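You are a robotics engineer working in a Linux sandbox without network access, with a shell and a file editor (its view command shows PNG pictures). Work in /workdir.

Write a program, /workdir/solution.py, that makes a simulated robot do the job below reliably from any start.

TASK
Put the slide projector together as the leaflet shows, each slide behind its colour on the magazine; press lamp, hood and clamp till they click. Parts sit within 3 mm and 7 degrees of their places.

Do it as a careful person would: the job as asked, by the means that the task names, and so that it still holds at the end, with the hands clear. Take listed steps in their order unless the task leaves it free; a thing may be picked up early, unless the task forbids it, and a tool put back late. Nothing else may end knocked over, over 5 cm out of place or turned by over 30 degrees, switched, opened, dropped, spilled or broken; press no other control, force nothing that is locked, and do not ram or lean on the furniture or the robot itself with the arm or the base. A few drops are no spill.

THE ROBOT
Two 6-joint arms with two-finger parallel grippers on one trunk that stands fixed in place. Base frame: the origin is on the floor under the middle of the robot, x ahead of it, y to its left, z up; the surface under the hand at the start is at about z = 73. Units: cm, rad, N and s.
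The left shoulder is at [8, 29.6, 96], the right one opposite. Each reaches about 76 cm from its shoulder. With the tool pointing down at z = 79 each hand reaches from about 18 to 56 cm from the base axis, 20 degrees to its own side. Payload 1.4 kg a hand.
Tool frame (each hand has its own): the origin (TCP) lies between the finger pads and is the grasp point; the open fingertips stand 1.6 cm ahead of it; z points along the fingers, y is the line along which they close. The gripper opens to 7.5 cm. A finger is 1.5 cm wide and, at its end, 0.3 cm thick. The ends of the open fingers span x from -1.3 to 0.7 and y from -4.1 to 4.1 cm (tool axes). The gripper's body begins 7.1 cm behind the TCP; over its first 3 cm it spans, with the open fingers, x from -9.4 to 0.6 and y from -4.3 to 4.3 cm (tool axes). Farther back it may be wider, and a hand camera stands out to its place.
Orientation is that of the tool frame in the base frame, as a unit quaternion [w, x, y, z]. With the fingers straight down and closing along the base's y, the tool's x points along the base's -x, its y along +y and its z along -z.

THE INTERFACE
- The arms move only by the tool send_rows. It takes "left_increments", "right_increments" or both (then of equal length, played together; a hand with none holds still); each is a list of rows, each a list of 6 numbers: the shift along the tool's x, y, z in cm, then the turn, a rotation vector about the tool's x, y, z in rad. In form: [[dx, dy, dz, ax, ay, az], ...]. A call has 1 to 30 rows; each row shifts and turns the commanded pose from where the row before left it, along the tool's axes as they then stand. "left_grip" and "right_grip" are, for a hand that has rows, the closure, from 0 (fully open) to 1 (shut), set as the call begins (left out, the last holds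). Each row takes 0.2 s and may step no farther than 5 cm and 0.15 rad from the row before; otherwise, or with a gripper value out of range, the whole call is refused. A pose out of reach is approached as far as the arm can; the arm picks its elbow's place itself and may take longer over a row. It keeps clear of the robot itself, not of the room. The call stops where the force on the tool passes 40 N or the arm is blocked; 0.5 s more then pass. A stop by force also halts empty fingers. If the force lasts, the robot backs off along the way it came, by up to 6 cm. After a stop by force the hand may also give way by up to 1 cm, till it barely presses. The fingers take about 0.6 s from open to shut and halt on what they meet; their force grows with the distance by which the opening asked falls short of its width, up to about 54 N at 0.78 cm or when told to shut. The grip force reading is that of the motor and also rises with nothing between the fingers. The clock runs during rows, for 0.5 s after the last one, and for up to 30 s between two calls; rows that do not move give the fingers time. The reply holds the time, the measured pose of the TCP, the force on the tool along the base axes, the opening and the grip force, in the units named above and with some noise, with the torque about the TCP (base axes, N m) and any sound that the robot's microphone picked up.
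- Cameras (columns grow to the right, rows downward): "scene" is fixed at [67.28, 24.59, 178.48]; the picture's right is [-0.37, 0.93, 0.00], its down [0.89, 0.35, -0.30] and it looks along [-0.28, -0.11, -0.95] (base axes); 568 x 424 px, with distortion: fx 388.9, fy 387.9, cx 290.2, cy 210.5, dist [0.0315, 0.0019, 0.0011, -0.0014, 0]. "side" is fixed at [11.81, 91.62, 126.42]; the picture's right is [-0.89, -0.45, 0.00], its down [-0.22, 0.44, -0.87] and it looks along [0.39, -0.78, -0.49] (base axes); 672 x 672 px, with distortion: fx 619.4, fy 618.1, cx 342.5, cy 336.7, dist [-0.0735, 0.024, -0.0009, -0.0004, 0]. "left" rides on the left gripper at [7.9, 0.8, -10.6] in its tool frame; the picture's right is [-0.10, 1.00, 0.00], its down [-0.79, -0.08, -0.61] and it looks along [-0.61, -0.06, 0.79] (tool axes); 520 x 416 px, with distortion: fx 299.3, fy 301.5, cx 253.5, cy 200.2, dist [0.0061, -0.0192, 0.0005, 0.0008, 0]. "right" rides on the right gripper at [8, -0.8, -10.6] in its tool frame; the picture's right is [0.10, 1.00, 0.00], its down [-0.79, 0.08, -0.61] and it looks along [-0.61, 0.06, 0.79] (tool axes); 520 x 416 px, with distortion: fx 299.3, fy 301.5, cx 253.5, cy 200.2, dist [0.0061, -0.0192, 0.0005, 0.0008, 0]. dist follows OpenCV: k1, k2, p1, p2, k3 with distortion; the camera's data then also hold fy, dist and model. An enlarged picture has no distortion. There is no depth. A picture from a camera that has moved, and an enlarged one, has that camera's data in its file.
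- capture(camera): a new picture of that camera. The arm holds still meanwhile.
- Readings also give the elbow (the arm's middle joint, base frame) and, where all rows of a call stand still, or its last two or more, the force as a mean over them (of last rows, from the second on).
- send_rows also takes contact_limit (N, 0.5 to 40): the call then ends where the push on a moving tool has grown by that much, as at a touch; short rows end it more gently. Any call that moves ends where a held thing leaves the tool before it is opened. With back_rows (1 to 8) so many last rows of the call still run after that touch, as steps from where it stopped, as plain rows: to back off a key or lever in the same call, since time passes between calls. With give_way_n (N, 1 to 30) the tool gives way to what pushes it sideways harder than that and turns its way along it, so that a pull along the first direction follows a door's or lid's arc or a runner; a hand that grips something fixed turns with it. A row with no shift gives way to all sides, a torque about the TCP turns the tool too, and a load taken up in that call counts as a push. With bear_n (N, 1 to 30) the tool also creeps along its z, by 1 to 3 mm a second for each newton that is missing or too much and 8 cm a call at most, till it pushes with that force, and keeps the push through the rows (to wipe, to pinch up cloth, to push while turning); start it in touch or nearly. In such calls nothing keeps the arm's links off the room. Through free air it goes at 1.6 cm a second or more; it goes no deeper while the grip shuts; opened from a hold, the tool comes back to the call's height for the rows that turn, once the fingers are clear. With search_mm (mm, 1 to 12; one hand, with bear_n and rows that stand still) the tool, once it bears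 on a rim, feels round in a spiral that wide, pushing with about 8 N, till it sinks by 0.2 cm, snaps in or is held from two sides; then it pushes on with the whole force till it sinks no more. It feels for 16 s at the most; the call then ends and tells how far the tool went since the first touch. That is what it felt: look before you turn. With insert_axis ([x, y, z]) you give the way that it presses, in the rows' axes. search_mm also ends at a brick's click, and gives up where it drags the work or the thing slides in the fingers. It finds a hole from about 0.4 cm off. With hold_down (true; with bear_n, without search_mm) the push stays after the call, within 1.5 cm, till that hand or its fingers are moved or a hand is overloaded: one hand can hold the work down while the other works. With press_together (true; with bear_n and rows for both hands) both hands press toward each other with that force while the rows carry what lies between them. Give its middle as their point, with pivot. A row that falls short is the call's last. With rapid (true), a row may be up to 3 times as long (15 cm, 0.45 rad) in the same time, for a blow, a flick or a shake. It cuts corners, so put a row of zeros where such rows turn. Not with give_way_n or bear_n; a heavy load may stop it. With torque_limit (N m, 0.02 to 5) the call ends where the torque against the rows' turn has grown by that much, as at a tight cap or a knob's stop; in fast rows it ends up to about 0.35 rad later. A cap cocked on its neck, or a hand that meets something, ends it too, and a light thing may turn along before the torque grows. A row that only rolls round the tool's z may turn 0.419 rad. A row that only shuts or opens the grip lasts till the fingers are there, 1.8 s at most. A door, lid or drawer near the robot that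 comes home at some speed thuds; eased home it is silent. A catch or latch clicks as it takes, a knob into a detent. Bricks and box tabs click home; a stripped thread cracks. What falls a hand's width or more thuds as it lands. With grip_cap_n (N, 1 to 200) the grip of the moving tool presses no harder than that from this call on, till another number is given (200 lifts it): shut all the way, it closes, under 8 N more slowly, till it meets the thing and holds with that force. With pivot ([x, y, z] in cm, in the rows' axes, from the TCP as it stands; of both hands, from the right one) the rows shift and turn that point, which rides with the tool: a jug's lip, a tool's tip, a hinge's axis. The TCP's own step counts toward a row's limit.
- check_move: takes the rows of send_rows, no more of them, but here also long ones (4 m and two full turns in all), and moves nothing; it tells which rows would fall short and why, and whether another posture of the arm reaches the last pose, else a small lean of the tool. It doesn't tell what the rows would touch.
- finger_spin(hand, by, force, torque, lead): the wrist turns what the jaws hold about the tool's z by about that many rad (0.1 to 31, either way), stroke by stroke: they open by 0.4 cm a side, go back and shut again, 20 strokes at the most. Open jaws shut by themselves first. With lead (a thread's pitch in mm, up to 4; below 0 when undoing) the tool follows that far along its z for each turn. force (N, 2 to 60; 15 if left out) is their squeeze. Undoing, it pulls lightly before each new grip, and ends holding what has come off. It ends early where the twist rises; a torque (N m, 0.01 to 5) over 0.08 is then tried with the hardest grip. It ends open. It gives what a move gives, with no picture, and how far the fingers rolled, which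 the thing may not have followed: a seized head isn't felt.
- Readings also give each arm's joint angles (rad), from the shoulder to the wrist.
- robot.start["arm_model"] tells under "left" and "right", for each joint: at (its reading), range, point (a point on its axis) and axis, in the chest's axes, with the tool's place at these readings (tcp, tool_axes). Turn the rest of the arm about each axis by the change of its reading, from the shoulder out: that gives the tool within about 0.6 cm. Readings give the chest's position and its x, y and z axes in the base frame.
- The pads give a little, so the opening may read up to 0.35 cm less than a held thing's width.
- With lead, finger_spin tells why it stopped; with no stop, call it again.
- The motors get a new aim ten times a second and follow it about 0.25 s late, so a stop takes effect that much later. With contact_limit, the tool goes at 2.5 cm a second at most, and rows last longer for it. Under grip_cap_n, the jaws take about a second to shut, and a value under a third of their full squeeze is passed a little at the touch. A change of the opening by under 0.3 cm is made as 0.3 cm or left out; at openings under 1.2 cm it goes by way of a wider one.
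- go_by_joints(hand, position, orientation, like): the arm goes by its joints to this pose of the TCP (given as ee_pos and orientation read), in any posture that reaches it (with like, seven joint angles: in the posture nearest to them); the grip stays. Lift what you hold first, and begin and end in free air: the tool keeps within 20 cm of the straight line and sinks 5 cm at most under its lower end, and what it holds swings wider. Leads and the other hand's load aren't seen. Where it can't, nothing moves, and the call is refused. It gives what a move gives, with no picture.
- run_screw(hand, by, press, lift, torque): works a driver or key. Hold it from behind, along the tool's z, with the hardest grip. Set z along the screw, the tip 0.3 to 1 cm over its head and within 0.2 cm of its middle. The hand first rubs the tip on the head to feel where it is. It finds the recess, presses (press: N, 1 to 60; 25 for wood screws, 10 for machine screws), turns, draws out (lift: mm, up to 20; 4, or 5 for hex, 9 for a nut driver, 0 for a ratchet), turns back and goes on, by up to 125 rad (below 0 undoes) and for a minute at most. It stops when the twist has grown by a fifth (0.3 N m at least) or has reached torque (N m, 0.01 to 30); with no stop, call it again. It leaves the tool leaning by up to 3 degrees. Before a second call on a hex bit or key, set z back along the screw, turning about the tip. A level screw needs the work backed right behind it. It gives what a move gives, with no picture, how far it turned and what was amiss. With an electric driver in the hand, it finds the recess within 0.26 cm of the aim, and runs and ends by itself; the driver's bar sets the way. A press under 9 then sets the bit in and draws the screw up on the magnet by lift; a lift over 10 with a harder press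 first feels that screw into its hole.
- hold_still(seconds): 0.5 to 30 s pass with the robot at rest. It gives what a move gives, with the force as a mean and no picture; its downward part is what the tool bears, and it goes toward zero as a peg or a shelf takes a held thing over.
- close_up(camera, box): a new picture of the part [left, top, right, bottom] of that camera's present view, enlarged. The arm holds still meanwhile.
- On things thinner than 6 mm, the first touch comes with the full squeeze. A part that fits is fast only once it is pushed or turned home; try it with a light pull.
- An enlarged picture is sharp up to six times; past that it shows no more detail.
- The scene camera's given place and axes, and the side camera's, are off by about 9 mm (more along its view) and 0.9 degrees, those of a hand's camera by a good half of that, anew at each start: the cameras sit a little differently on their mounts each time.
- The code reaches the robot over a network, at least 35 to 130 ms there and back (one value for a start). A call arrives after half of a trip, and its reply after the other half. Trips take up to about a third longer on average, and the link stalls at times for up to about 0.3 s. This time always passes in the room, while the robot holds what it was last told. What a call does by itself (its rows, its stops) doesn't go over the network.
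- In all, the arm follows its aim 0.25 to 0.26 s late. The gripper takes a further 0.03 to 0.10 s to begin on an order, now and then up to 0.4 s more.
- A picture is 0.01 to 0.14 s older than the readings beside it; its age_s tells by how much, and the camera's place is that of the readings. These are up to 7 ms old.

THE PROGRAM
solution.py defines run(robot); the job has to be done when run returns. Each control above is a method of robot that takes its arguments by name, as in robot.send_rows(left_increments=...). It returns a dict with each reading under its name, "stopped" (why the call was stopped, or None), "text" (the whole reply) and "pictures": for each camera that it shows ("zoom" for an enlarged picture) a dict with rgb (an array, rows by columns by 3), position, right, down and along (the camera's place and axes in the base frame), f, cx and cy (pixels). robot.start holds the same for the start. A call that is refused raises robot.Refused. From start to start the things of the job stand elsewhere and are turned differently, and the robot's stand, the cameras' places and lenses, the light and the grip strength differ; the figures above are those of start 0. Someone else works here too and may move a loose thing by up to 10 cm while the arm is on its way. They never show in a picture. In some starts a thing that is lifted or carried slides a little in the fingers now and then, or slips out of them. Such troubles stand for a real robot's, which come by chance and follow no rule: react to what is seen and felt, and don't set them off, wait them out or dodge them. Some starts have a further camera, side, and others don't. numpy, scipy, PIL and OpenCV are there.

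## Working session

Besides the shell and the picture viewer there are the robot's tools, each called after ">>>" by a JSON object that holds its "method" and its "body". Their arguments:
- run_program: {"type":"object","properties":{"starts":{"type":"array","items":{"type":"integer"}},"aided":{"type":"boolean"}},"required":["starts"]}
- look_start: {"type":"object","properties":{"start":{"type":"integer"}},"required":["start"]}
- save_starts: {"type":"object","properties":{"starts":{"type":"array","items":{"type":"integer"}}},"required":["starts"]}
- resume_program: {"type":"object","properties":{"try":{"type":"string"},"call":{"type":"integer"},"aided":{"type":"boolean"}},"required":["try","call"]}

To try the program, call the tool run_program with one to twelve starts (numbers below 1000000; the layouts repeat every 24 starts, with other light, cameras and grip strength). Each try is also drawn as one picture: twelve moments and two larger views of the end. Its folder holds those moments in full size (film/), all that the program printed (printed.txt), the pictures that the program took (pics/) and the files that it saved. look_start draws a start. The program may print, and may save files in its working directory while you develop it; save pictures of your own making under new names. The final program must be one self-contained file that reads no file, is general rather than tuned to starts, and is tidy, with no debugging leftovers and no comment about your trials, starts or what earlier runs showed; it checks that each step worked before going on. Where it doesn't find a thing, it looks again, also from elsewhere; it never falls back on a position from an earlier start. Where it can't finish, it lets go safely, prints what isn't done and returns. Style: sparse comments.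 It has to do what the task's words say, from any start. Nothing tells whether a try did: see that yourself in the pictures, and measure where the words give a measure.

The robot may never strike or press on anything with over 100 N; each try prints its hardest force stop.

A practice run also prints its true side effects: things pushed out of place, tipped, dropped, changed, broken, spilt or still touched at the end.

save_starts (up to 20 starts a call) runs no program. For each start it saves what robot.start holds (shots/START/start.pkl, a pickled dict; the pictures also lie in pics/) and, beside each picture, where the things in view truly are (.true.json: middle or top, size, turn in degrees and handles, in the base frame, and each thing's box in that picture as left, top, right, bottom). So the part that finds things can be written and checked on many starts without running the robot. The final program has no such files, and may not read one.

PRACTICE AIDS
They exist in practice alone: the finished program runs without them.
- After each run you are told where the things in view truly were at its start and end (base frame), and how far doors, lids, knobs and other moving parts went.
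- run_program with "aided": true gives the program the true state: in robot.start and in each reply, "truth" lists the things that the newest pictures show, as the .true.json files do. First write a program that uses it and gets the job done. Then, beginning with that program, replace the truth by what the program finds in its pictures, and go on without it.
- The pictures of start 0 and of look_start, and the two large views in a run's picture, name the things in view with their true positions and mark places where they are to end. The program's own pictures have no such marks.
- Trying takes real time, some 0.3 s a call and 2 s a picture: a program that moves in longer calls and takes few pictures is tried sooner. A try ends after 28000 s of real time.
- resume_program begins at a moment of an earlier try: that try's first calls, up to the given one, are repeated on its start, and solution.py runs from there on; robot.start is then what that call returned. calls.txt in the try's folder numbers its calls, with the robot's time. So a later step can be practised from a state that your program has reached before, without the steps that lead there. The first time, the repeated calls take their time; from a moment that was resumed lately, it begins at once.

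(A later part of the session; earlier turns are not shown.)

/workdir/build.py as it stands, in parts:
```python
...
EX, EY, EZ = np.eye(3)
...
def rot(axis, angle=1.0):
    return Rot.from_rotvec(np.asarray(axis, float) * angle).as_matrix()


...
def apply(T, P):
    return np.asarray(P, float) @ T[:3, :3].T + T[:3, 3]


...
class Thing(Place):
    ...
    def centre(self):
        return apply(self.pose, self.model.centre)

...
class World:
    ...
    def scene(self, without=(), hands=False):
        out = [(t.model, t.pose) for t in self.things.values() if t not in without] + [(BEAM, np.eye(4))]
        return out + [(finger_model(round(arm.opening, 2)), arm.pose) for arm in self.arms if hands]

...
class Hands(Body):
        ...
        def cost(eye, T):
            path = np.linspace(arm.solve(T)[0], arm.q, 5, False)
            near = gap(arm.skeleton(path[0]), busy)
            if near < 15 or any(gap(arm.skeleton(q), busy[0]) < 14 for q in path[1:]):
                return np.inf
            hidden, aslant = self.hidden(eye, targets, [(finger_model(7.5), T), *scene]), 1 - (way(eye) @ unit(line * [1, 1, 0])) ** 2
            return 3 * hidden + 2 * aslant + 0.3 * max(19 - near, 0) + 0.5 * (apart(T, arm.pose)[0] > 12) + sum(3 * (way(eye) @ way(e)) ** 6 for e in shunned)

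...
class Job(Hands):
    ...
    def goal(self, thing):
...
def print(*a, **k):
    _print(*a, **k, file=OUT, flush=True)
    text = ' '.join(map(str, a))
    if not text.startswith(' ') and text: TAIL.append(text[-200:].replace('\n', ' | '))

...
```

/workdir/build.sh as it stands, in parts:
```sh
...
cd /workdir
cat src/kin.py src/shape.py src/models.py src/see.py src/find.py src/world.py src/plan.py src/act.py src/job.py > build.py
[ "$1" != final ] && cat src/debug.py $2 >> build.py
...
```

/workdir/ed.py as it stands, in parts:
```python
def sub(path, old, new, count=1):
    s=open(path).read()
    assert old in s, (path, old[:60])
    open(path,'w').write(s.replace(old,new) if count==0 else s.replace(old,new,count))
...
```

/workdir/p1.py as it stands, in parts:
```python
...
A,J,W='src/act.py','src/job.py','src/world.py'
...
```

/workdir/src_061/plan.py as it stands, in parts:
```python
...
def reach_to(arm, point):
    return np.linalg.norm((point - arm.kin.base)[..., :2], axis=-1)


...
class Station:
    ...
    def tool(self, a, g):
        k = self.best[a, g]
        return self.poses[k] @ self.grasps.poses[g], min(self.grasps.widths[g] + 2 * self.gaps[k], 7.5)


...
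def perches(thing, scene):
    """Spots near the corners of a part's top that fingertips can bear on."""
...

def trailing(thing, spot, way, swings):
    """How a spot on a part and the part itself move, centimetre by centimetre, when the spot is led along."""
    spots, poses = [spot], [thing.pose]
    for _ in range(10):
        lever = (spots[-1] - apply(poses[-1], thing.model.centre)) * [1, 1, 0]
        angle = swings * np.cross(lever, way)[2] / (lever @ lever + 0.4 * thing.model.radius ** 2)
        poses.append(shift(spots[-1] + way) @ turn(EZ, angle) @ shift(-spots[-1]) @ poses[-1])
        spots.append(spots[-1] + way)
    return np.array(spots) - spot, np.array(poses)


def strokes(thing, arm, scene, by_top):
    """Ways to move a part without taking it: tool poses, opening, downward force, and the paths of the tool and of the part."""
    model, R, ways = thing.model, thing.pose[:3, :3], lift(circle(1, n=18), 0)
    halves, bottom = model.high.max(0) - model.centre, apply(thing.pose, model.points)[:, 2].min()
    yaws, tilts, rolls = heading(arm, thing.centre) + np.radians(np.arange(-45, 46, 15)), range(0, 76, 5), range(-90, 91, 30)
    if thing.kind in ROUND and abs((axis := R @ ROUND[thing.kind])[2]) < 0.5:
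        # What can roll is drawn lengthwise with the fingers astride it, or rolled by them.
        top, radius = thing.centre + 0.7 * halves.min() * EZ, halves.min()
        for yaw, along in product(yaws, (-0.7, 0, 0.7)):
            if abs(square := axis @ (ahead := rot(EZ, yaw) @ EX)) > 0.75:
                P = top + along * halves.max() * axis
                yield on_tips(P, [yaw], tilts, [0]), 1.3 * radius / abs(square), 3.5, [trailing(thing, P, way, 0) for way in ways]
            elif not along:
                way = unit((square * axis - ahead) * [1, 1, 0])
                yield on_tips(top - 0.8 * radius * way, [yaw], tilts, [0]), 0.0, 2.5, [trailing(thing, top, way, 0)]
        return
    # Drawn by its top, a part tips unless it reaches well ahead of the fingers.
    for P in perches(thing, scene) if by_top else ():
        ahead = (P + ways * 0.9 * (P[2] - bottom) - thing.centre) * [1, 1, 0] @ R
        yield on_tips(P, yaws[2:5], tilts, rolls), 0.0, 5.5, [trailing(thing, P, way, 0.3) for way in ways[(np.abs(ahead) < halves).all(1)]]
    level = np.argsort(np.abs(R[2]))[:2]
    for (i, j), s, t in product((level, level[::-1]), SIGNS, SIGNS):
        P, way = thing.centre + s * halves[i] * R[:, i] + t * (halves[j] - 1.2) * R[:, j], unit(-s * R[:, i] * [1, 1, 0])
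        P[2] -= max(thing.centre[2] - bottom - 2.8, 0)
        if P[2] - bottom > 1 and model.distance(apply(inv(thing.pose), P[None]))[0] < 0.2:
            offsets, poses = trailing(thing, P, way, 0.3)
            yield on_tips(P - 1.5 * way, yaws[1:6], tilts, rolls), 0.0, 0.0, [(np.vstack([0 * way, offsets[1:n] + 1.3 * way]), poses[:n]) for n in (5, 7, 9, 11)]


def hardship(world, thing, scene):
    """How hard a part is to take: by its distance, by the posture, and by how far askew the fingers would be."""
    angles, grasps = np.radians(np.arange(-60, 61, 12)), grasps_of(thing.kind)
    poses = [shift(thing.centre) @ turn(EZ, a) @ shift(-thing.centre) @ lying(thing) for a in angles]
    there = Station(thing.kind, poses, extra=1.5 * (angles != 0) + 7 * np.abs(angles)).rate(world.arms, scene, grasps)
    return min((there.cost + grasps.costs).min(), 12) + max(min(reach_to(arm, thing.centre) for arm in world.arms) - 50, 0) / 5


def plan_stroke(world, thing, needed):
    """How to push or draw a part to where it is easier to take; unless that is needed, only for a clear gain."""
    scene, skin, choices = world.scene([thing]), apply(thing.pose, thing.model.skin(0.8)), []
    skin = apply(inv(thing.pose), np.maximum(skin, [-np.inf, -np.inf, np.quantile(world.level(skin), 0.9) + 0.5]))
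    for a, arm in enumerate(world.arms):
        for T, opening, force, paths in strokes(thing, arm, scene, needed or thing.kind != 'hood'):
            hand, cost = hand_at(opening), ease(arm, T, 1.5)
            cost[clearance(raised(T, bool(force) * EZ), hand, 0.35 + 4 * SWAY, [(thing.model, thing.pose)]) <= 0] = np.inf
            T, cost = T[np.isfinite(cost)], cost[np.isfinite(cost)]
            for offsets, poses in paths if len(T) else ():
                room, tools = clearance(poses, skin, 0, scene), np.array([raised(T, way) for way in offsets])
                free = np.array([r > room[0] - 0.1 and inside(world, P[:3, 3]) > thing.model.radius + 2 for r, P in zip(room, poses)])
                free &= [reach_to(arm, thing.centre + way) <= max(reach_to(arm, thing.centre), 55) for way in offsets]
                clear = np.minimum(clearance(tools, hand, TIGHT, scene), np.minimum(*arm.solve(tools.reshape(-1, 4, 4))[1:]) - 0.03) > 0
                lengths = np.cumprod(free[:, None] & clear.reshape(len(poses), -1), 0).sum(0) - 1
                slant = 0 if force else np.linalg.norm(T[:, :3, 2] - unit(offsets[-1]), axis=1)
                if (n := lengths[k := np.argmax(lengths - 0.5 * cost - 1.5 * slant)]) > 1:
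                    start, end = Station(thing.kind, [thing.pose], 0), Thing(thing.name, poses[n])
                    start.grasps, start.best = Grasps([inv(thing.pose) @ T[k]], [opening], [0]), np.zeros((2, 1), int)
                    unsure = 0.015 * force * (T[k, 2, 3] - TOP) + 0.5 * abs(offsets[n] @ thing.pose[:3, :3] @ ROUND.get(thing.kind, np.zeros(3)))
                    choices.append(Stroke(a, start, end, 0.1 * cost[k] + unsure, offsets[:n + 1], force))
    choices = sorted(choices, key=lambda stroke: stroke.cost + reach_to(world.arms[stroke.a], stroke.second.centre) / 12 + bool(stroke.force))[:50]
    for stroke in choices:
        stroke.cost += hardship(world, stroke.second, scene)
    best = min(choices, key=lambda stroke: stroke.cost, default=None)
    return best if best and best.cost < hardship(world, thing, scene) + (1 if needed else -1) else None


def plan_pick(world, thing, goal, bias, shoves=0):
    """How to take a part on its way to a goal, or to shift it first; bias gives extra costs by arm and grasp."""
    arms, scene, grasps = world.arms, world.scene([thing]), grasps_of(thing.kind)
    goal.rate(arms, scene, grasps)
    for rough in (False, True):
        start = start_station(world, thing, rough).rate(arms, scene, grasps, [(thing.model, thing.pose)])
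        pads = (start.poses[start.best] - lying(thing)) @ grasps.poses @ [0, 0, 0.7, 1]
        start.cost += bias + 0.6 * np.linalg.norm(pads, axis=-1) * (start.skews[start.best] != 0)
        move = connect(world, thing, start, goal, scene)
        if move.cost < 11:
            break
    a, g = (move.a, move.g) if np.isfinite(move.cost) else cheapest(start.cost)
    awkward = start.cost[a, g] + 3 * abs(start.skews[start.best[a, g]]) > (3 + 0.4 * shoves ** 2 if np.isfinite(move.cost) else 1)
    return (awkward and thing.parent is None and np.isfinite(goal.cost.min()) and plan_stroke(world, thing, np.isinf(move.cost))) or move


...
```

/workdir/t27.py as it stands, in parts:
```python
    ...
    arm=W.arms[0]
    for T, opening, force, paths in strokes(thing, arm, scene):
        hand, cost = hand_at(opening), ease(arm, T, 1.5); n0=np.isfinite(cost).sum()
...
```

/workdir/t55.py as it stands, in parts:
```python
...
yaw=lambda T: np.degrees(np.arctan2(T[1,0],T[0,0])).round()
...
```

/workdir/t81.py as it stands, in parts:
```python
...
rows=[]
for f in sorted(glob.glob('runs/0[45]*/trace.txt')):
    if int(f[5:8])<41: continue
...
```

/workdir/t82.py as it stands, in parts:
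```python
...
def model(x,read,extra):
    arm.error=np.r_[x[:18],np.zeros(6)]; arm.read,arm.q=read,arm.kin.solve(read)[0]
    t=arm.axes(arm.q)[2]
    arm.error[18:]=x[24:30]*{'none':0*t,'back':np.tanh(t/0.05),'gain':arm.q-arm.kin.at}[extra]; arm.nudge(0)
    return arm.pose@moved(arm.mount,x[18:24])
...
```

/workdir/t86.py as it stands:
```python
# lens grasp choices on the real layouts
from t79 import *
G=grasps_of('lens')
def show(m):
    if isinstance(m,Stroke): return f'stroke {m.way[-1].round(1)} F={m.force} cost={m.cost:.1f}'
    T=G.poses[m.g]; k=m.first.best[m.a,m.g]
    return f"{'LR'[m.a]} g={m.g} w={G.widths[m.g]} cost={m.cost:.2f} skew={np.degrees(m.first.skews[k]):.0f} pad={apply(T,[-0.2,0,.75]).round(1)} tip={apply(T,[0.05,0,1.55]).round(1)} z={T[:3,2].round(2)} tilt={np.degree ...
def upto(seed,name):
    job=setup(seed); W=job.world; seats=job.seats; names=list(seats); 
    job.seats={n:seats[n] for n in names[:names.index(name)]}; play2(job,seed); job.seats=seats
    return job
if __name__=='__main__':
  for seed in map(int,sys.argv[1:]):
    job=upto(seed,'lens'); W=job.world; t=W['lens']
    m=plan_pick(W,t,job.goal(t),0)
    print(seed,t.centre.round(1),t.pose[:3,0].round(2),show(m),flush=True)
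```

View /workdir/v/b.png

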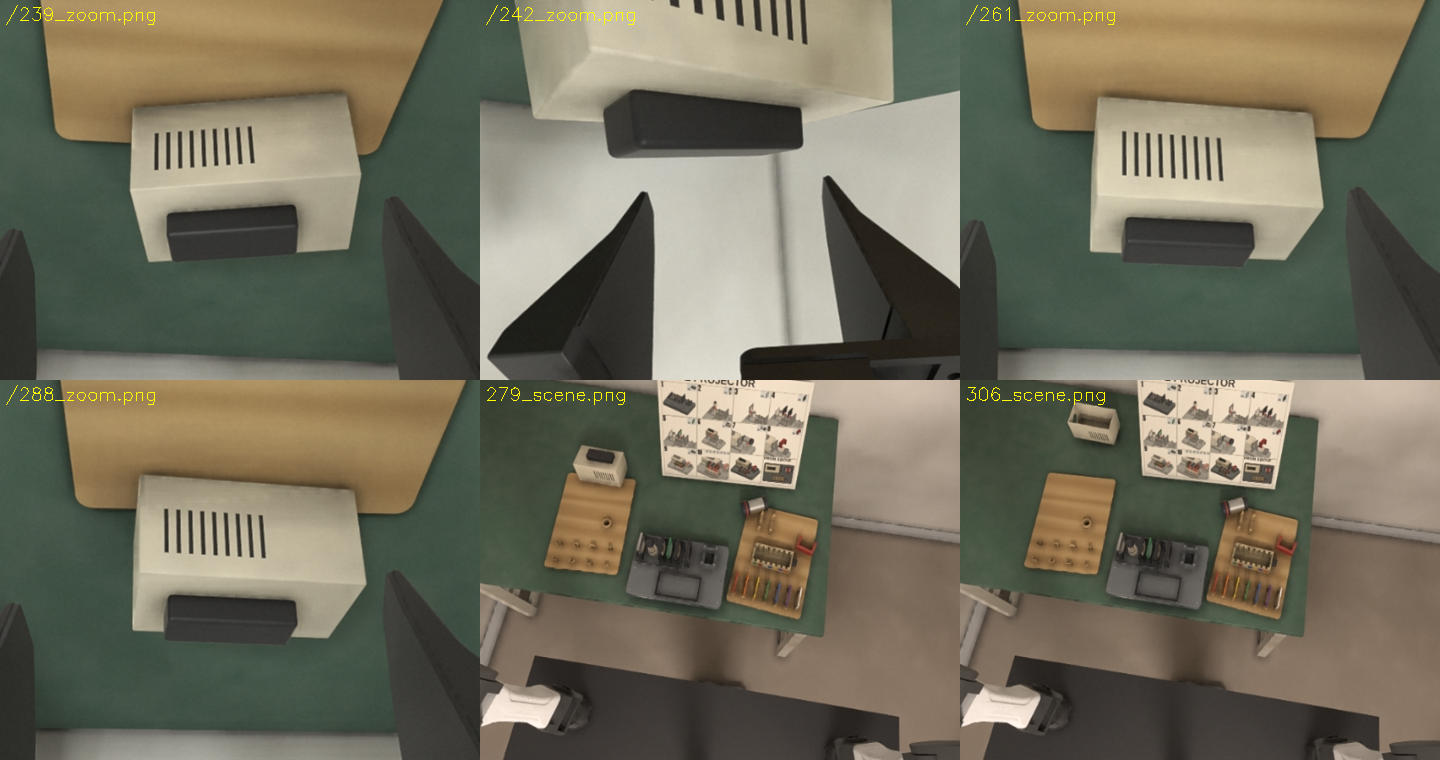

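```bash
cd /workdir && export OMP_NUM_THREADS=1 OPENBLAS_NUM_THREADS=1 && sed -i "s#runs/0\[45\]\*#runs/0[456]*#" t81.py && python t81.py | cut -c1-170; for f in $(grep -l "^shove hood" runs/0[3-6]*/trace.txt); do echo "$f $(( $(echo $f | sed 's/.*start//;s/\/.*//') % 24 ))"; grep -E "^shove hood|^found hood|^found missing" $f | grep -A1 "^shove" | grep -v '^--' | cut -c1-100; done
```

```text
clamp {0: (197, 9), 12: (1, 0), 24: (0, 2), 36: (0, 0), 48: (0, 0)}
condenser {0: (230, 14), 12: (0, 0), 24: (0, 0), 36: (0, 0), 48: (0, 0)}
filter {0: (110, 2), 12: (1, 0), 24: (0, 0), 36: (0, 0), 48: (0, 0)}
hood {0: (130, 20), 12: (11, 0), 24: (3, 0), 36: (15, 7), 48: (0, 16)}
lamp {0: (252, 4), 12: (0, 0), 24: (0, 0), 36: (0, 0), 48: (0, 0)}
lens {0: (110, 7), 12: (0, 0), 24: (1, 0), 36: (0, 0), 48: (0, 0)}
magazine {0: (120, 10), 12: (1, 0), 24: (0, 0), 36: (0, 0), 48: (0, 0)}
mirror {0: (110, 1), 12: (0, 0), 24: (0, 0), 36: (0, 0), 48: (0, 0)}
slide {0: (762, 8), 12: (1, 1), 24: (1, 5), 36: (1, 1), 48: (1, 2)}
('047_start1016', 'L', '221', '2.90', '3.19', '0', '15', 'hood slipped out of the fi')  [-0.3  0.  -1. ]
('047_start1042', 'L', '13', '2.90', '1.30', '0', '42', 'fingers did not close on t')  [ 0.6  0.  -0.8]
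('047_start1042', 'L', '52', '2.90', '0.84', '0', '42', 'fingers did not close on t')  [ 0.6  0.  -0.8]
('047_start1042', 'L', '91', '2.90', '0.99', '0', '42', 'fingers did not close on t')  [ 0.6  0.  -0.8]
('047_start1042', 'L', '128', '2.90', '1.01', '0', '48', 'fingers did not close on t')  [ 0.7  0.  -0.7]
('047_start1042', 'L', '167', '2.90', '1.01', '0', '48', 'fingers did not close on t')  [ 0.7  0.  -0.7]
('047_start1042', 'L', '206', '2.90', '1.02', '0', '48', 'fingers did not close on t')  [ 0.7  0.  -0.7]
('047_start1042', 'L', '47', '2.90', '2.27', '0', '67', 'fingers did not close on t')  [ 0.9  0.  -0.4]
('047_start1042', 'L', '13', '2.90', '2.28', '0', '42', 'fingers did not close on t')  [ 0.6  0.  -0.8]
('047_start1042', 'L', '52', '2.90', '2.30', '0', '42', 'fingers did not close on t')  [ 0.6  0.  -0.8]
('047_start1042', 'L', '7', '2.90', '2.30', '0', '67', 'fingers did not close on t')  [ 0.9  0.  -0.4]
('047_start1042', 'L', '86', '2.90', '2.33', '0', '67', 'fingers did not close on t')  [ 0.9  0.  -0.4]
('047_start1042', 'L', '91', '2.90', '2.43', '0', '42', 'fingers did not close on t')  [ 0.6  0.  -0.8]
('047_start1042', 'L', '128', '2.90', '2.51', '0', '48', 'fingers did not close on t')  [ 0.7  0.  -0.7]
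('047_start1042', 'L', '167', '2.90', '2.51', '0', '48', 'fingers did not close on t')  [ 0.7  0.  -0.7]
('048_start0', 'L', '492', '2.90', '3.43', '24', '45', 'ok') [-0.6  0.   8.5] [ 0.7  0.  -0.7]
('049_start184', 'L', '631', '2.90', '7.67', '48', '62', 'fingers did not close on t') [2.  0.  8.4] [ 0.9  0.  -0.5]
('049_start184', 'L', '631', '2.90', '9.42', '48', '61', 'fingers did not close on t') [2.  0.  8.4] [ 0.9  0.  -0.5]
('049_start184', 'L', '561', '2.90', '5.77', '36', '59', 'ok') [0.8 0.  8.4] [ 0.9  0.  -0.5]
('049_start186', 'L', '561', '2.90', '8.18', '-48', '60', 'fingers did not close on t') [0.8 0.  8.4] [ 0.9  0.  -0.5]
('049_start186', 'L', '490', '2.90', '7.72', '-36', '60', 'ok') [-0.7  0.   8.4] [ 0.9  0.  -0.5]
('050_start188', 'L', '654', '2.90', '0.63', '0', '38', 'hood slipped out of the fi') [2.2 0.  8.5] [-0.6  0.  -0.8]
('050_start191', 'L', '517', '2.90', '5.16', '36', '60', 'ok') [-0.3  0.   8.4] [-0.9  0.  -0.5]
('051_start12', 'L', '1004', '0.25', '12.10', '24', '67', 'ok') [ 0.  -3.6  1.2] [0.7 0.  0.7]
('053_start208', 'L', '631', '2.90', '7.66', '48', '61', 'fingers did not close on t') [2.  0.  8.4] [ 0.9  0.  -0.5]
('053_start208', 'L', '561', '2.90', '6.34', '36', '59', 'ok') [0.8 0.  8.4] [ 0.9  0.  -0.5]
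('053_start215', 'L', '153', '2.90', '5.14', '36', '60', 'ok') [-0.5  0.   8. ] [-0.9  0.  -0.5]
('054_start23', 'L', '517', '2.90', '5.15', '36', '60', 'ok') [-0.3  0.   8.4] [-0.9  0.  -0.5]
('055_start226', 'L', '17', '2.90', '0.18', '0', '22', 'hood slipped out of the fi') [-4.1  0.   8. ] [ 0.4  0.  -0.9]
('057_start232', 'L', '631', '2.90', '7.63', '48', '61', 'fingers did not close on t') [2.  0.  8.4] [ 0.9  0.  -0.5]
('057_start232', 'L', '630', '2.90', '9.38', '36', '68', 'fingers did not close on t') [2.  0.  8.4] [ 0.9  0.  -0.4]
('057_start232', 'L', '561', '2.90', '5.62', '36', '59', 'ok') [0.8 0.  8.4] [ 0.9  0.  -0.5]
('057_start234', 'L', '561', '2.90', '8.23', '-48', '60', 'fingers did not close on t') [0.8 0.  8.4] [ 0.9  0.  -0.5]
('057_start234', 'L', '630', '2.90', '7.58', '-36', '67', 'fingers did not close on t') [2.  0.  8.4] [ 0.9  0.  -0.4]
('057_start234', 'L', '490', '2.90', '6.52', '-36', '60', 'ok') [-0.7  0.   8.4] [ 0.9  0.  -0.5]
('059_start237', 'L', '203', '2.90', '2.89', '0', '63', 'hood is not where it was') [2.2 0.  8. ] [ 0.9  0.  -0.4]
('059_start237', 'L', '203', '2.90', '4.97', '0', '63', 'hood has moved') [2.2 0.  8. ] [ 0.9  0.  -0.4]
('059_start237', 'L', '203', '2.90', '6.53', '0', '63', 'hood has moved') [2.2 0.  8. ] [ 0.9  0.  -0.4]
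('060_start256', 'L', '631', '2.90', '7.74', '48', '62', 'fingers did not close on t') [2.  0.  8.4] [ 0.9  0.  -0.5]
('060_start256', 'L', '630', '2.90', '9.12', '36', '67', 'left arm was stopped: stop') [2.  0.  8.4] [ 0.9  0.  -0.4]
('060_start256', 'L', '560', '2.90', '4.98', '24', '66', 'ok') [0.8 0.  8.4] [ 0.9  0.  -0.4]
('060_start258', 'L', '561', '2.90', '8.12', '-48', '60', 'fingers did not close on t') [0.8 0.  8.4] [ 0.9  0.  -0.5]
('060_start258', 'L', '631', '2.90', '7.86', '-48', '60', 'fingers did not close on t') [2.  0.  8.4] [ 0.9  0.  -0.5]
('060_start258', 'L', '490', '2.90', '6.34', '-36', '60', 'ok') [-0.7  0.   8.4] [ 0.9  0.  -0.5]
('060_start280', 'L', '631', '2.90', '7.68', '48', '61', 'fingers did not close on t') [2.  0.  8.4] [ 0.9  0.  -0.5]
('060_start280', 'L', '630', '2.90', '9.41', '36', '67', 'fingers did not close on t') [2.  0.  8.4] [ 0.9  0.  -0.4]
('060_start280', 'L', '561', '2.90', '5.40', '36', '59', 'ok') [0.8 0.  8.4] [ 0.9  0.  -0.5]
('060_start282', 'L', '561', '2.90', '8.19', '-48', '60', 'fingers did not close on t') [0.8 0.  8.4] [ 0.9  0.  -0.5]
('060_start282', 'L', '490', '2.90', '6.58', '-36', '60', 'ok') [-0.7  0.   8.4] [ 0.9  0.  -0.5]
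('061_start256', 'L', '631', '2.90', '7.67', '48', '61', 'fingers did not close on t') [2.  0.  8.4] [ 0.9  0.  -0.5]
('061_start256', 'L', '630', '2.90', '8.09', '36', '67', 'fingers did not close on t') [2.  0.  8.4] [ 0.9  0.  -0.4]
('061_start256', 'L', '562', '2.90', '4.93', '36', '51', 'ok') [0.9 0.  8.5] [ 0.8  0.  -0.6]
('061_start304', 'L', '631', '2.90', '7.65', '48', '62', 'fingers did not close on t') [2.  0.  8.4] [ 0.9  0.  -0.5]
('061_start304', 'L', '274', '2.90', '8.06', '36', '67', 'fingers did not close on t') [-4.3  0.   8.4] [ 0.9  0.  -0.4]
('061_start304', 'L', '561', '2.90', '5.81', '36', '60', 'ok') [0.8 0.  8.4] [ 0.9  0.  -0.5]
('061_start306', 'L', '561', '2.90', '8.21', '-48', '60', 'fingers did not close on t') [0.8 0.  8.4] [ 0.9  0.  -0.5]
('061_start328', 'L', '631', '2.90', '7.68', '48', '62', 'fingers did not close on t') [2.  0.  8.4] [ 0.9  0.  -0.5]
('061_start328', 'L', '630', '2.90', '8.15', '36', '67', 'fingers did not close on t') [2.  0.  8.4] [ 0.9  0.  -0.4]
('061_start328', 'L', '561', '2.90', '5.03', '36', '58', 'ok') [0.8 0.  8.4] [ 0.9  0.  -0.5]
('061_start330', 'L', '561', '2.90', '8.20', '-48', '60', 'fingers did not close on t') [0.8 0.  8.4] [ 0.9  0.  -0.5]
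('061_start330', 'L', '490', '2.90', '7.19', '-36', '60', 'ok') [-0.7  0.   8.4] [ 0.9  0.  -0.5]
runs/030_start101/trace.txt 5
shove hood F=5.5 [75.9 38.  78. ] to [72.1 46.3 78. ] by -11
found hood[76.3 38.7 78. ] missing []
shove hood F=5.5 [76.3 38.7 78. ] to [69.6 32.1 78. ] by 10
found hood[76.1 38.5 77.9] missing []
runs/030_start114/trace.txt 18
shove hood F=5.5 [71.4 45.4 78.1] to [62.6 46.1 78.1] by -13
found hood[71.1 45.5 78.1] missing []
shove hood F=5.5 [71.1 45.5 78.1] to [63.2 42.9 78.1] by -15
found hood[71.  45.3 78.1] missing []
shove hood F=5.5 [71.1 45.4 78.1] to [62.4 46.  78.1] by -14
found hood[70.9 45.4 78.1] missing []
shove hood F=5.5 [71.  45.4 78.1] to [62.9 41.7 78.1] by 13
found hood[70.8 45.3 78.1] missing []
runs/030_start117/trace.txt 21
shove hood F=0.0 [62.2 28.1 78.2] to [57.  20.3 78.2] by -18
found hood[59.1 18.5 78. ] missing []
runs/039_start121/trace.txt 1
shove hood F=0.0 [59.3 34.7 78.1] to [56.8 26.6 78.1] by -16
found hood[57.7 26.4 77.7] missing []
runs/039_start136/trace.txt 16
shove hood F=0.0 [65.5 31.4 78. ] to [61.1 23.1 78. ] by -18
found hood[65.4 21.6 77.5] missing []
shove hood F=0.0 [65.4 21.8 77.8] to [62.6 30.7 77.8] by 18
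found hood[66.7 31.2 77.5] missing []
shove hood F=0.0 [66.5 31.2 77.8] to [62.7 22.6 77.8] by -18
found hood[66.2 21.5 77.5] missing []
runs/039_start138/trace.txt 18
shove hood F=0.0 [70.4 46.2 78.1] to [69.1 36.9 78.1] by -18
found hood[73.  37.1 77.6] missing []
shove hood F=0.0 [73.  37.2 77.7] to [73.4 43.7 77.7] by -12
found hood[74.  43.1 77.5] missing []
runs/039_start143/trace.txt 23
shove hood F=0.0 [66.1 38.1 78.1] to [64.7 32.6 78.1] by -11
found hood[65.4 33.  78. ] missing []
runs/040_start165/trace.txt 21
shove hood F=0.0 [62.5 27.9 78.1] to [59.6 18.6 78.1] by -6
found hood[60.  18.7 77.8] missing []
runs/041_start189/trace.txt 21
shove hood F=0.0 [62.4 27.4 78.2] to [59.4 18.1 78.2] by -6
found hood[60.  18.2 77.8] missing []
runs/047_start1016/trace.txt 8
shove hood F=0.0 [56.1 33.5 77.5] to [55.6 37.  77.5] by 5
found hood[56.  35.4 77.4] missing []
shove hood F=0.0 [56.  35.4 77.5] to [54.9 40.6 77.5] by 7
found missing ['hood']
runs/047_start1029/trace.txt 21
shove hood F=0.0 [62.7 27.7 78.1] to [60.4 20.3 78.1] by -5
found hood[61.  20.3 78.3] missing []
runs/047_start1042/trace.txt 10
shove hood F=0.0 [49.8 27.  77.4] to [51.7 27.  77.4] by -1
found hood[52.  26.9 77.5] missing []
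shove hood F=0.0 [51.9 27.6 77.3] to [55.8 27.2 77.3] by -3
found hood[55.5 26.1 76.9] missing []
shove hood F=0.0 [55.7 26.5 77.3] to [58.5 25.7 77.3] by -2
found hood[57.1 24.3 76.5] missing []
shove hood F=5.5 [57.8 25.1 77.3] to [47.8 25.  77.3] by 3
found hood[57.7 25.6 76.9] missing []
shove hood F=5.5 [57.7 25.5 77.2] to [55.  26.6 77.2] by -2
found hood[57.6 25.6 76.9] missing []
shove hood F=5.5 [57.6 25.6 77.3] to [54.9 26.7 77.3] by -2
found hood[57.3 25.7 76.9] missing []
shove hood F=0.0 [57.3 25.7 77.2] to [53.4 17.9 77.2] by -13
found hood[57.1 24.9 77.3] missing []
runs/057_start234/trace.txt 18
shove hood F=5.5 [72.4 45.2 78. ] to [63.9 45.7 78. ] by -15
found hood[71.3 45.1 78. ] missing []
runs/057_start237/trace.txt 21
shove hood F=0.0 [62.5 28.1 78.2] to [59.6 18.8 78.2] by -6
found hood[60.  19.  78.1] missing []
runs/060_start258/trace.txt 18
shove hood F=5.5 [72.4 44.  78. ] to [64.  44.3 78. ] by -15
found hood[71.7 44.  77.8] missing []
runs/060_start261/trace.txt 21
shove hood F=0.0 [62.7 27.3 78.1] to [59.7 18.1 78.1] by -6
found hood[60.7 17.8 77.7] missing []
runs/060_start285/trace.txt 21
shove hood F=0.0 [62.5 28.1 78.2] to [59.6 18.8 78.2] by -6
found hood[59.9 18.8 77.7] missing []
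runs/061_start306/trace.txt 18
shove hood F=5.5 [72.9 44.1 78. ] to [64.4 44.6 78. ] by -15
found hood[73.4 44.2 77.6] missing []
shove hood F=5.5 [73.4 44.1 77.8] to [64.9 44.6 77.8] by -15
found missing ['hood']
runs/061_start309/trace.txt 21
shove hood F=0.0 [62.  28.5 78.2] to [59.7 21.1 78.2] by -5
found hood[60.1 21.3 78.5] missing []
```

```bash
cd /workdir; grep -n "leaflet" src/models.py | cut -c1-200; python - <<'E'
import cv2,numpy as np,glob
ims=[]
for s in (16,23,5,22,21,1):
    f=glob.glob(f'shots/{s}/pics/*scene.png')[0]; im=cv2.imread(f); cv2.putText(im,str(s),(5,30),0,1,(0,255,255),2); ims.append(cv2.resize(im,(568,424)))
cv2.imwrite('v/b.png',np.vstack([np.hstack(ims[i:i+3]) for i in range(0,len(ims),3)])); print('ok')
E
```

```text
134:    'leaflet': Model([prism(np.array([[0, 0], [15.3, 0], [15.2, 26.7]]), -21.1, 21.1, 'paper', 1)]),
ok
```

View /workdir/v/b.png

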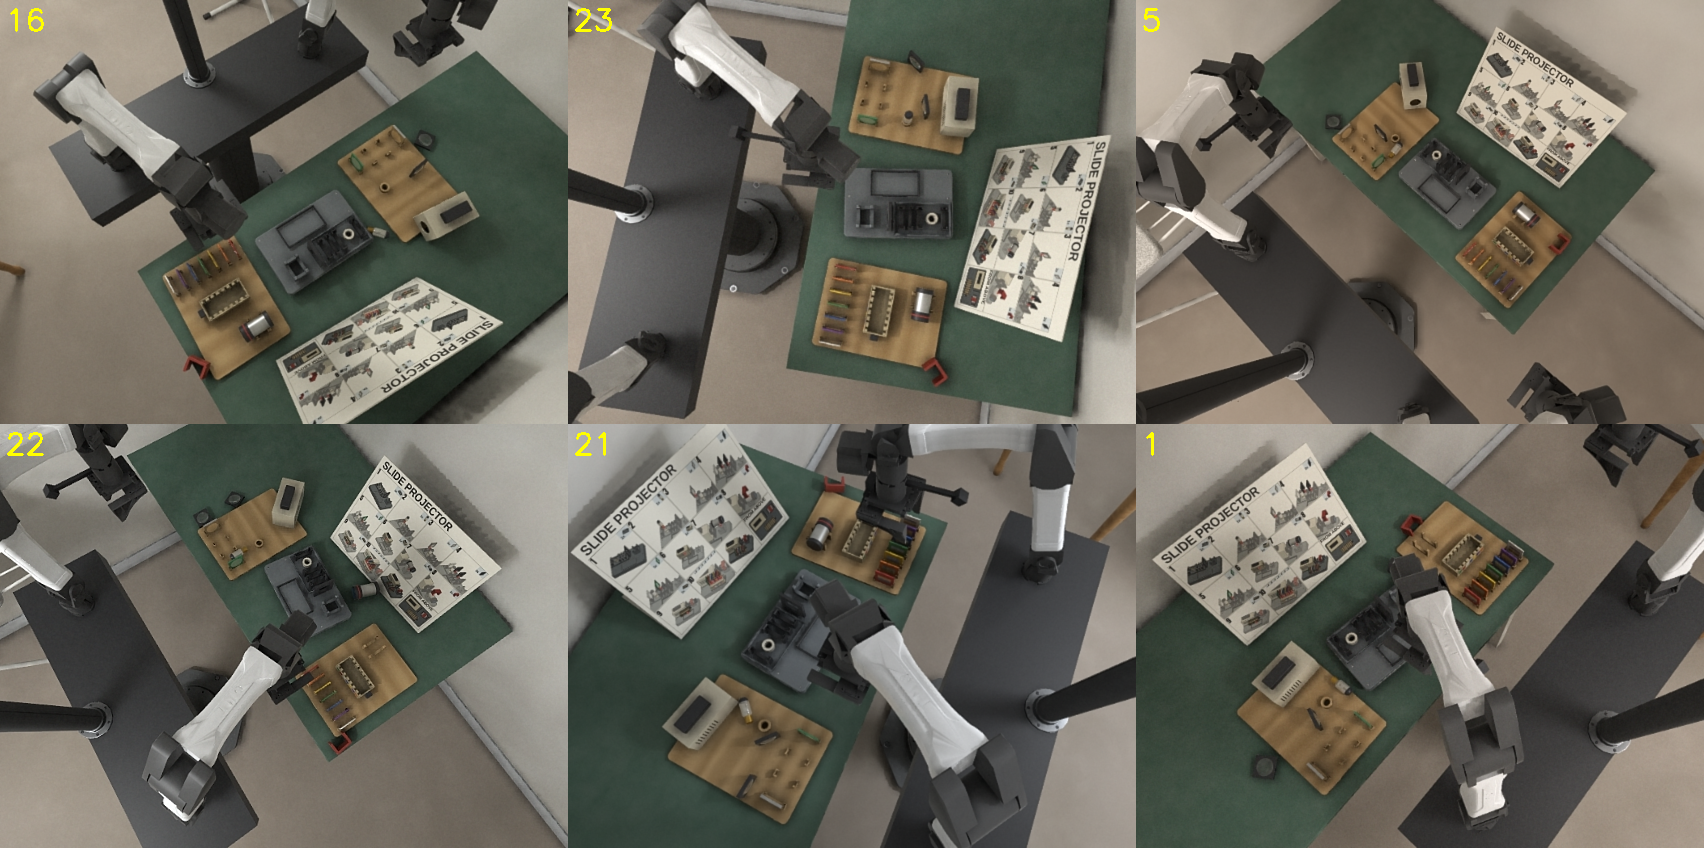

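```bash
cd /workdir && export OMP_NUM_THREADS=1 OPENBLAS_NUM_THREADS=1 && python - <<'E'
from ed import sub
f='src/plan.py'
sub(f,'''def trailing(thing, spot, way, swings):
    """How a spot on a part and the part itself move, centimetre by centimetre, when the spot is led along."""
''','''def trailing(thing, spot, way, swings, curved=False):
    """How a spot on a part and the part itself move, centimetre by centimetre, when the spot is led straight on or round with the part."""
''')
sub(f,'''        spots.append(spots[-1] + way)
    return np.array(spots) - spot''','''        spots.append(spots[-1] + way)
        way = rot(EZ, curved * angle) @ way
    return np.array(spots) - spot''')
sub(f,"def strokes(thing, arm, scene, by_top):","def strokes(thing, arm, scene):")
sub(f,"for P in perches(thing, scene) if by_top else ():","for P in perches(thing, scene) if thing.kind != 'hood' else ():")
sub(f,"strokes(thing, arm, scene, needed or thing.kind != 'hood')","strokes(thing, arm, scene)")
sub(f,"offsets, poses = trailing(thing, P, way, 0.3)","offsets, poses = trailing(thing, P, way, max(halves[j] - 1.2, 0) / halves[level].max(), True)")
sub(f,'''                free &= [reach_to(arm, thing.centre + way) <= max(reach_to(arm, thing.centre), 55) for way in offsets]
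''','''                farther = np.maximum(reach_to(arm, poses[:, :3] @ [*thing.model.centre, 1]) - max(reach_to(arm, thing.centre), 55), 0)
                free &= farther <= (0 if force else 5)
''')
sub(f,"0.1 * cost[k] + unsure, offsets","0.1 * cost[k] + unsure + 0.4 * farther[n], offsets")
E
cat > t89.py <<'E'
from t86 import *
from t55 import yaw
def show2(m,t):
    if isinstance(m,Stroke): return f'stroke {"LR"[m.a]} {m.way[-1].round(1)} F={m.force} cost={m.cost:.1f} tilt={np.degrees(np.arccos(-m.first.tool(m.a,0)[0][2,2])):.0f} at {apply(m.first.grasps.poses[0],[0,0,1.5]).round(1)} -> {m.second.centre.round(1)} {yaw(m.second.pose)}'
    G=m.first.grasps; T=G.poses[m.g]; k=m.first.best[m.a,m.g]; P=m.first.tool(m.a,m.g)[0]
    return f"{'LR'[m.a]} g={m.g} w={G.widths[m.g]} cost={m.cost:.2f} skew={np.degrees(m.first.skews[k]):.0f} tilt={np.degrees(np.arccos(-P[2,2])):.0f} direct={m.second.holder is not None}"
if __name__=='__main__':
  name=sys.argv[1]
  for seed in map(int,sys.argv[2:]):
    job=upto(seed,name); W=job.world; t=W[name]
    for n in range(4):
        m=plan_pick(W,t,job.goal(t),0,n)
        print(seed,name,t.centre.round(1),yaw(t.pose),round(hardship(W,t,W.scene([t])),1),show2(m,t),flush=True)
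        if not isinstance(m,Stroke): break
        t.local=m.second.pose
E
(python t89.py hood 0 1 2 3 4 5 6 7 8 9 10 11 12 13 > v/t88a.txt &) ; python t89.py hood 14 15 16 17 18 19 20 21 22 23 > v/t88b.txt; sleep 25; cat v/t88a.txt v/t88b.txt
```

```text
0 hood [58.5 47.8 78.3] -93.0 1.8 L g=109 w=2.9 cost=1.39 skew=0 tilt=30 direct=True
1 hood [59.4 36.3 78. ] -87.0 4.6 stroke L [-0.1  9.3  0. ] F=0.0 cost=3.5 tilt=45 at [ 8.1 -2.1  3.1] -> [60.  44.1 78. ] -93.0
1 hood [60.  44.1 78. ] -93.0 3.1 L g=36 w=2.9 cost=6.15 skew=0 tilt=60 direct=False
2 hood [57.5 25.6 78.3] -0.0 0.6 L g=15 w=2.9 cost=1.05 skew=0 tilt=30 direct=True
3 hood [58.9 42.5 77.8] 81.0 1.3 L g=14 w=2.9 cost=0.89 skew=0 tilt=30 direct=True
4 hood [65.3 35.2 78.1] 71.0 4.0 L g=203 w=2.9 cost=3.78 skew=0 tilt=68 direct=True
5 hood [76.2 38.5 77.7] -128.0 9.0 stroke L [ 6.8 -8.8  0. ] F=0.0 cost=6.6 tilt=70 at [-5.4 -5.   2.2] -> [78.4 32.  77.7] -163.0
5 hood [78.4 32.  77.7] -163.0 5.8 L g=232 w=2.9 cost=12.14 skew=0 tilt=65 direct=False
6 hood [66.7 36.8 78.2] -125.0 2.9 L g=656 w=2.9 cost=1.63 skew=0 tilt=46 direct=True
7 hood [69.5 36.7 77.9] -28.0 3.3 L g=350 w=2.9 cost=1.29 skew=0 tilt=45 direct=True
8 hood [58.1 27.  78.4] 156.0 0.7 L g=221 w=2.9 cost=4.03 skew=0 tilt=15 direct=False
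9 hood [62.4 47.  78.2] 40.0 2.1 L g=54 w=2.9 cost=0.98 skew=0 tilt=30 direct=True
10 hood [62.9 41.3 77.9] 19.0 1.9 L g=17 w=2.9 cost=0.70 skew=0 tilt=22 direct=True
11 hood [64.5 30.6 78.3] 164.0 2.1 L g=654 w=2.9 cost=1.00 skew=0 tilt=31 direct=True
12 hood [53.2 36.6 78.2] -84.0 0.2 L g=21 w=2.9 cost=0.26 skew=0 tilt=7 direct=True
14 hood [60.9 21.9 78.2] -130.0 1.6 L g=224 w=2.9 cost=4.62 skew=0 tilt=22 direct=False
15 hood [62.2 36.5 77.6] 41.0 1.6 L g=15 w=2.9 cost=0.98 skew=0 tilt=26 direct=True
16 hood [65.4 31.5 78. ] -98.0 7.9 L g=631 w=2.9 cost=8.24 skew=48 tilt=61 direct=True
17 hood [65.1 43.3 77.5] 9.0 2.5 L g=352 w=2.9 cost=1.14 skew=0 tilt=32 direct=True
18 hood [70.7 46.2 77.4] 103.0 11.4 L g=588 w=2.9 cost=11.72 skew=48 tilt=60 direct=False
19 hood [61.7 34.6 77.7] 172.0 1.5 L g=186 w=2.9 cost=4.24 skew=0 tilt=26 direct=False
20 hood [64.3 23.4 78.2] -160.0 2.1 L g=654 w=2.9 cost=1.11 skew=0 tilt=37 direct=True
21 hood [62.  28.5 78.4] -103.0 4.9 L g=128 w=2.9 cost=5.14 skew=36 tilt=45 direct=True
22 hood [74.3 30.9 77.8] 42.0 4.8 L g=8 w=2.9 cost=2.55 skew=0 tilt=60 direct=True
23 hood [66.5 38.1 77.9] 93.0 8.2 L g=517 w=2.9 cost=6.05 skew=36 tilt=60 direct=True
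```

```bash
cd /workdir && export OMP_NUM_THREADS=1 OPENBLAS_NUM_THREADS=1 && cat lib.py | head -20; cat > t90.py <<'E'
from t89 import *
import lib
src=open('src/plan.py').read(); src=src[src.index('def plan_stroke'):src.index('def plan_pick')]
src=src.replace('def plan_stroke','def all_strokes'); src=src[:src.index('    best = ')]+'    return choices\n'
exec(src)
name=sys.argv[1]
for seed in map(int,sys.argv[2:]):
    job=upto(seed,name); W=job.world; t=W[name]; home=t.local
    print(seed,t.centre.round(1),yaw(t.pose),hardship(W,t,W.scene([t])),show2(plan_pick(W,t,job.goal(t),0,99),t))
    for s in sorted(all_strokes(W,t,False),key=lambda s:s.cost)[:12]:
        t.local=s.second.pose; print('   ',show2(s,t),'|',show2(plan_pick(W,t,job.goal(t),0,99),t)); t.local=home
E
(python t90.py hood 16 21 5 > v/t88a.txt &) ; python t90.py hood 18 23 1 > v/t88b.txt; sleep 25; cat v/t88a.txt v/t88b.txt
```

```text
from dev import *
for _f in ('shape', 'models', 'see', 'find', 'world', 'plan', 'act', 'job'):
    exec(compile(open(f'/workdir/src/{_f}.py').read(), f'/workdir/src/{_f}.py', 'exec'))
def getview(path, T=None):
    p = loadpic(path); return View(p, camT(p) if T is None else T)
def draw(view, items, others=(), s=1.5, gamma=.7, flip=False, spacing=2.5, label=''):
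    im = cv2.resize((255 * (view.rgb[:, :, ::-1] / 255.) ** gamma).astype(np.uint8), None, fx=s, fy=s, interpolation=cv2.INTER_CUBIC)
    for k, (m, T) in enumerate(items):
        e = Edges(view, m, T, list(others) + [x for j, x in enumerate(items) if j != k], spacing, 6000, 1.0)
        uv = ((e.place(view, T)[1] + .5) * s - .5).round().astype(int)
        im[uv[:, 1], uv[:, 0]] = np.where(e.weight[:, None] > .5, [(0, 0, 255), (255, 0, 255), (255, 255, 0)][k % 3], (0, 255, 255))
    if flip: im = im[::-1, ::-1].copy()
    cv2.putText(im, label, (3, 12), 0, .45, (0, 255, 255), 1)
    return im
def camcov(view, T, s=1., a=3.):
    tcp = view.eye + 13 * view.pose[:3, 2]; A = carry(tcp, T[:3, 3]); return A @ spread(s, a) @ A.T
def Y(d): return turn(EZ, np.radians(d))
def rundir(s): return f'/workdir/runs/{"009" if s < 12 else "010"}_start{s}'
def mosaic(s):
    d = rundir(s) + '/pics/'
18 [70.7 46.2 77.4] 103.0 11.365501686240457 L g=588 w=2.9 cost=11.72 skew=48 tilt=60 direct=False
    stroke L [-3.  10.9  0. ] F=0.0 cost=10.8 tilt=50 at [-8.2 -2.6  2.8] -> [67.3 55.3 77.4] 110.0 | L g=204 w=2.9 cost=8.89 skew=-48 tilt=60 direct=True
    stroke L [-2.4  9.   0. ] F=0.0 cost=10.9 tilt=55 at [-8.2 -2.6  2.8] -> [68.1 53.5 77.4] 108.0 | L g=204 w=2.9 cost=8.97 skew=-48 tilt=60 direct=True
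    stroke L [-1.8  7.1  0. ] F=0.0 cost=11.0 tilt=55 at [-8.2 -2.6  2.8] -> [68.8 51.7 77.4] 107.0 | L g=631 w=2.9 cost=9.10 skew=-48 tilt=60 direct=True
    stroke L [-1.1  5.2  0. ] F=0.0 cost=11.0 tilt=55 at [-8.   2.2  3.1] -> [70.2 50.1 77.4] 100.0 | L g=204 w=2.9 cost=9.01 skew=-48 tilt=60 direct=True
    stroke L [-1.3  5.1  0. ] F=0.0 cost=11.1 tilt=55 at [-8.2 -2.6  2.8] -> [69.5 49.9 77.4] 106.0 | L g=588 w=2.9 cost=11.65 skew=48 tilt=60 direct=False
    stroke L [-1.5  7.2  0. ] F=0.0 cost=11.2 tilt=55 at [-8.   2.2  3.1] -> [70.  52.  77.4] 99.0 | L g=204 w=2.9 cost=8.98 skew=-48 tilt=60 direct=True
    stroke L [  2.  -11.1   0. ] F=0.0 cost=11.3 tilt=55 at [ 8.2 -2.6  2.7] -> [71.6 36.5 77.4] 96.0 | L g=631 w=2.9 cost=9.14 skew=-48 tilt=60 direct=True
    stroke L [ 1.8 -9.1  0. ] F=0.0 cost=11.3 tilt=55 at [ 8.2 -2.6  2.7] -> [71.5 38.5 77.4] 98.0 | L g=588 w=2.9 cost=11.45 skew=48 tilt=60 direct=False
    stroke L [ 1.5 -7.2  0. ] F=0.0 cost=11.3 tilt=55 at [ 8.2 -2.6  2.7] -> [71.4 40.4 77.4] 99.0 | L g=588 w=2.9 cost=11.49 skew=48 tilt=60 direct=False
    stroke L [ 1.1 -5.2  0. ] F=0.0 cost=11.3 tilt=55 at [ 8.2 -2.6  2.7] -> [71.2 42.3 77.4] 100.0 | L g=588 w=2.9 cost=11.54 skew=48 tilt=60 direct=False
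    stroke L [ 1.8 -7.1  0. ] F=0.0 cost=11.4 tilt=55 at [8.  2.2 3.1] -> [72.6 40.7 77.4] 107.0 | L g=193 w=2.9 cost=10.91 skew=36 tilt=67 direct=False
    stroke L [-1.8  9.1  0. ] F=0.0 cost=11.4 tilt=55 at [-8.   2.2  3.1] -> [69.9 53.9 77.4] 98.0 | L g=204 w=2.9 cost=9.05 skew=-48 tilt=60 direct=True
23 [66.5 38.1 77.9] 93.0 8.24893652416236 L g=517 w=2.9 cost=6.05 skew=36 tilt=60 direct=True
    stroke L [ 0.1 -9.3  0. ] F=0.0 cost=8.1 tilt=55 at [ 8.  -2.8  3.2] -> [65.9 30.3 77.9] 87.0 | L g=517 w=2.9 cost=5.48 skew=36 tilt=60 direct=True
    stroke L [  0.  -11.3   0. ] F=0.0 cost=8.1 tilt=55 at [ 8.  -2.8  3.2] -> [65.7 28.4 77.9] 86.0 | L g=516 w=2.9 cost=5.36 skew=36 tilt=52 direct=True
    stroke L [ 0.2 -7.3  0. ] F=0.0 cost=8.1 tilt=55 at [ 8.  -2.8  3.2] -> [66.2 32.3 77.9] 89.0 | L g=517 w=2.9 cost=5.56 skew=36 tilt=60 direct=True
    stroke L [ 0.2 -5.3  0. ] F=0.0 cost=8.2 tilt=55 at [ 8.  -2.8  3.2] -> [66.3 34.2 77.9] 90.0 | L g=517 w=2.9 cost=5.68 skew=36 tilt=60 direct=True
    stroke L [-0.5  7.3  0. ] F=0.0 cost=8.2 tilt=50 at [-7.9 -2.8  3.1] -> [65.6 43.9 77.9] 97.0 | L g=517 w=2.9 cost=6.43 skew=36 tilt=60 direct=True
    stroke L [-0.8  9.3  0. ] F=0.0 cost=8.2 tilt=50 at [-7.9 -2.8  3.1] -> [65.2 45.8 77.9] 98.0 | L g=587 w=2.9 cost=6.75 skew=48 tilt=52 direct=True
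    stroke L [-0.2  5.3  0. ] F=0.0 cost=8.2 tilt=45 at [-8.1  2.1  3.1] -> [66.7 42.  77.9] 90.0 | L g=192 w=2.9 cost=7.28 skew=48 tilt=60 direct=True
    stroke L [-0.3  5.3  0. ] F=0.0 cost=8.2 tilt=50 at [-7.9 -2.8  3.1] -> [66.  42.  77.9] 95.0 | L g=517 w=2.9 cost=6.28 skew=36 tilt=60 direct=True
    stroke L [-1.1 11.2  0. ] F=0.0 cost=8.2 tilt=50 at [-7.9 -2.8  3.1] -> [64.8 47.7 77.9] 100.0 | L g=587 w=2.9 cost=6.78 skew=48 tilt=52 direct=True
    stroke L [-0.2  7.3  0. ] F=0.0 cost=8.5 tilt=45 at [-8.1  2.1  3.1] -> [66.9 43.9 77.9] 89.0 | L g=192 w=2.9 cost=7.83 skew=48 tilt=60 direct=True
    stroke L [ 0.8 -9.3  0. ] F=0.0 cost=8.5 tilt=45 at [8.2 2.4 2.8] -> [67.8 30.4 77.9] 98.0 | L g=516 w=2.9 cost=5.09 skew=36 tilt=52 direct=True
    stroke L [  1.1 -11.2   0. ] F=0.0 cost=8.6 tilt=45 at [8.2 2.4 2.8] -> [68.3 28.5 77.9] 100.0 | L g=516 w=2.9 cost=5.02 skew=36 tilt=52 direct=True
1 [59.4 36.3 78. ] -87.0 4.575379414448528 L g=146 w=2.9 cost=3.00 skew=-24 tilt=22 direct=True
    stroke L [-0.1  9.3  0. ] F=0.0 cost=3.5 tilt=45 at [ 8.1 -2.1  3.1] -> [60.  44.1 78. ] -93.0 | L g=36 w=2.9 cost=6.15 skew=0 tilt=60 direct=False
    stroke L [-0.  11.3  0. ] F=0.0 cost=3.5 tilt=45 at [ 8.1 -2.1  3.1] -> [60.3 46.  78. ] -94.0 | L g=36 w=2.9 cost=5.80 skew=0 tilt=60 direct=False
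    stroke L [ 7.2 -0.5  0. ] F=0.0 cost=4.0 tilt=70 at [-5.5 -5.2  2.8] -> [63.3 34.7 78. ] -108.0 | L g=36 w=2.9 cost=5.85 skew=0 tilt=60 direct=False
    stroke L [ 9.1 -1.2  0. ] F=0.0 cost=4.1 tilt=70 at [-5.5 -5.2  2.8] -> [64.4 33.8 78. ] -115.0 | L g=111 w=2.9 cost=2.28 skew=0 tilt=37 direct=True
    stroke L [-0.2  5.3  0. ] F=0.0 cost=4.3 tilt=45 at [ 8.1 -2.1  3.1] -> [59.6 40.2 78. ] -90.0 | L g=146 w=2.9 cost=2.73 skew=-12 tilt=22 direct=True
    stroke L [-1.1 11.2  0. ] F=0.0 cost=4.3 tilt=40 at [8.3 2.9 2.9] -> [57.7 45.9 78. ] -80.0 | L g=146 w=2.9 cost=2.89 skew=-12 tilt=22 direct=True
    stroke L [-0.8  9.3  0. ] F=0.0 cost=4.4 tilt=40 at [8.3 2.9 2.9] -> [58.1 44.  78. ] -82.0 | L g=146 w=2.9 cost=2.94 skew=-12 tilt=22 direct=True
    stroke L [  0.  -11.3   0. ] F=0.0 cost=4.4 tilt=35 at [-8.2  2.6  2.8] -> [58.6 26.6 78. ] -94.0 | L g=183 w=2.9 cost=2.82 skew=-24 tilt=15 direct=True
    stroke L [ 0.1 -9.3  0. ] F=0.0 cost=4.4 tilt=35 at [-8.2  2.6  2.8] -> [58.9 28.6 78. ] -93.0 | L g=183 w=2.9 cost=2.83 skew=-24 tilt=15 direct=True
    stroke L [-0.5  7.3  0. ] F=0.0 cost=4.4 tilt=45 at [8.3 2.9 2.9] -> [58.5 42.1 78. ] -83.0 | L g=146 w=2.9 cost=3.01 skew=-12 tilt=22 direct=True
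    stroke L [ 0.2 -7.3  0. ] F=0.0 cost=4.4 tilt=40 at [-8.2  2.6  2.8] -> [59.1 30.5 78. ] -91.0 | L g=183 w=2.9 cost=2.86 skew=-24 tilt=15 direct=True
    stroke L [-0.2  7.3  0. ] F=0.0 cost=4.5 tilt=45 at [ 8.1 -2.1  3.1] -> [59.8 42.2 78. ] -91.0 | L g=148 w=2.9 cost=2.68 skew=-12 tilt=30 direct=True
```

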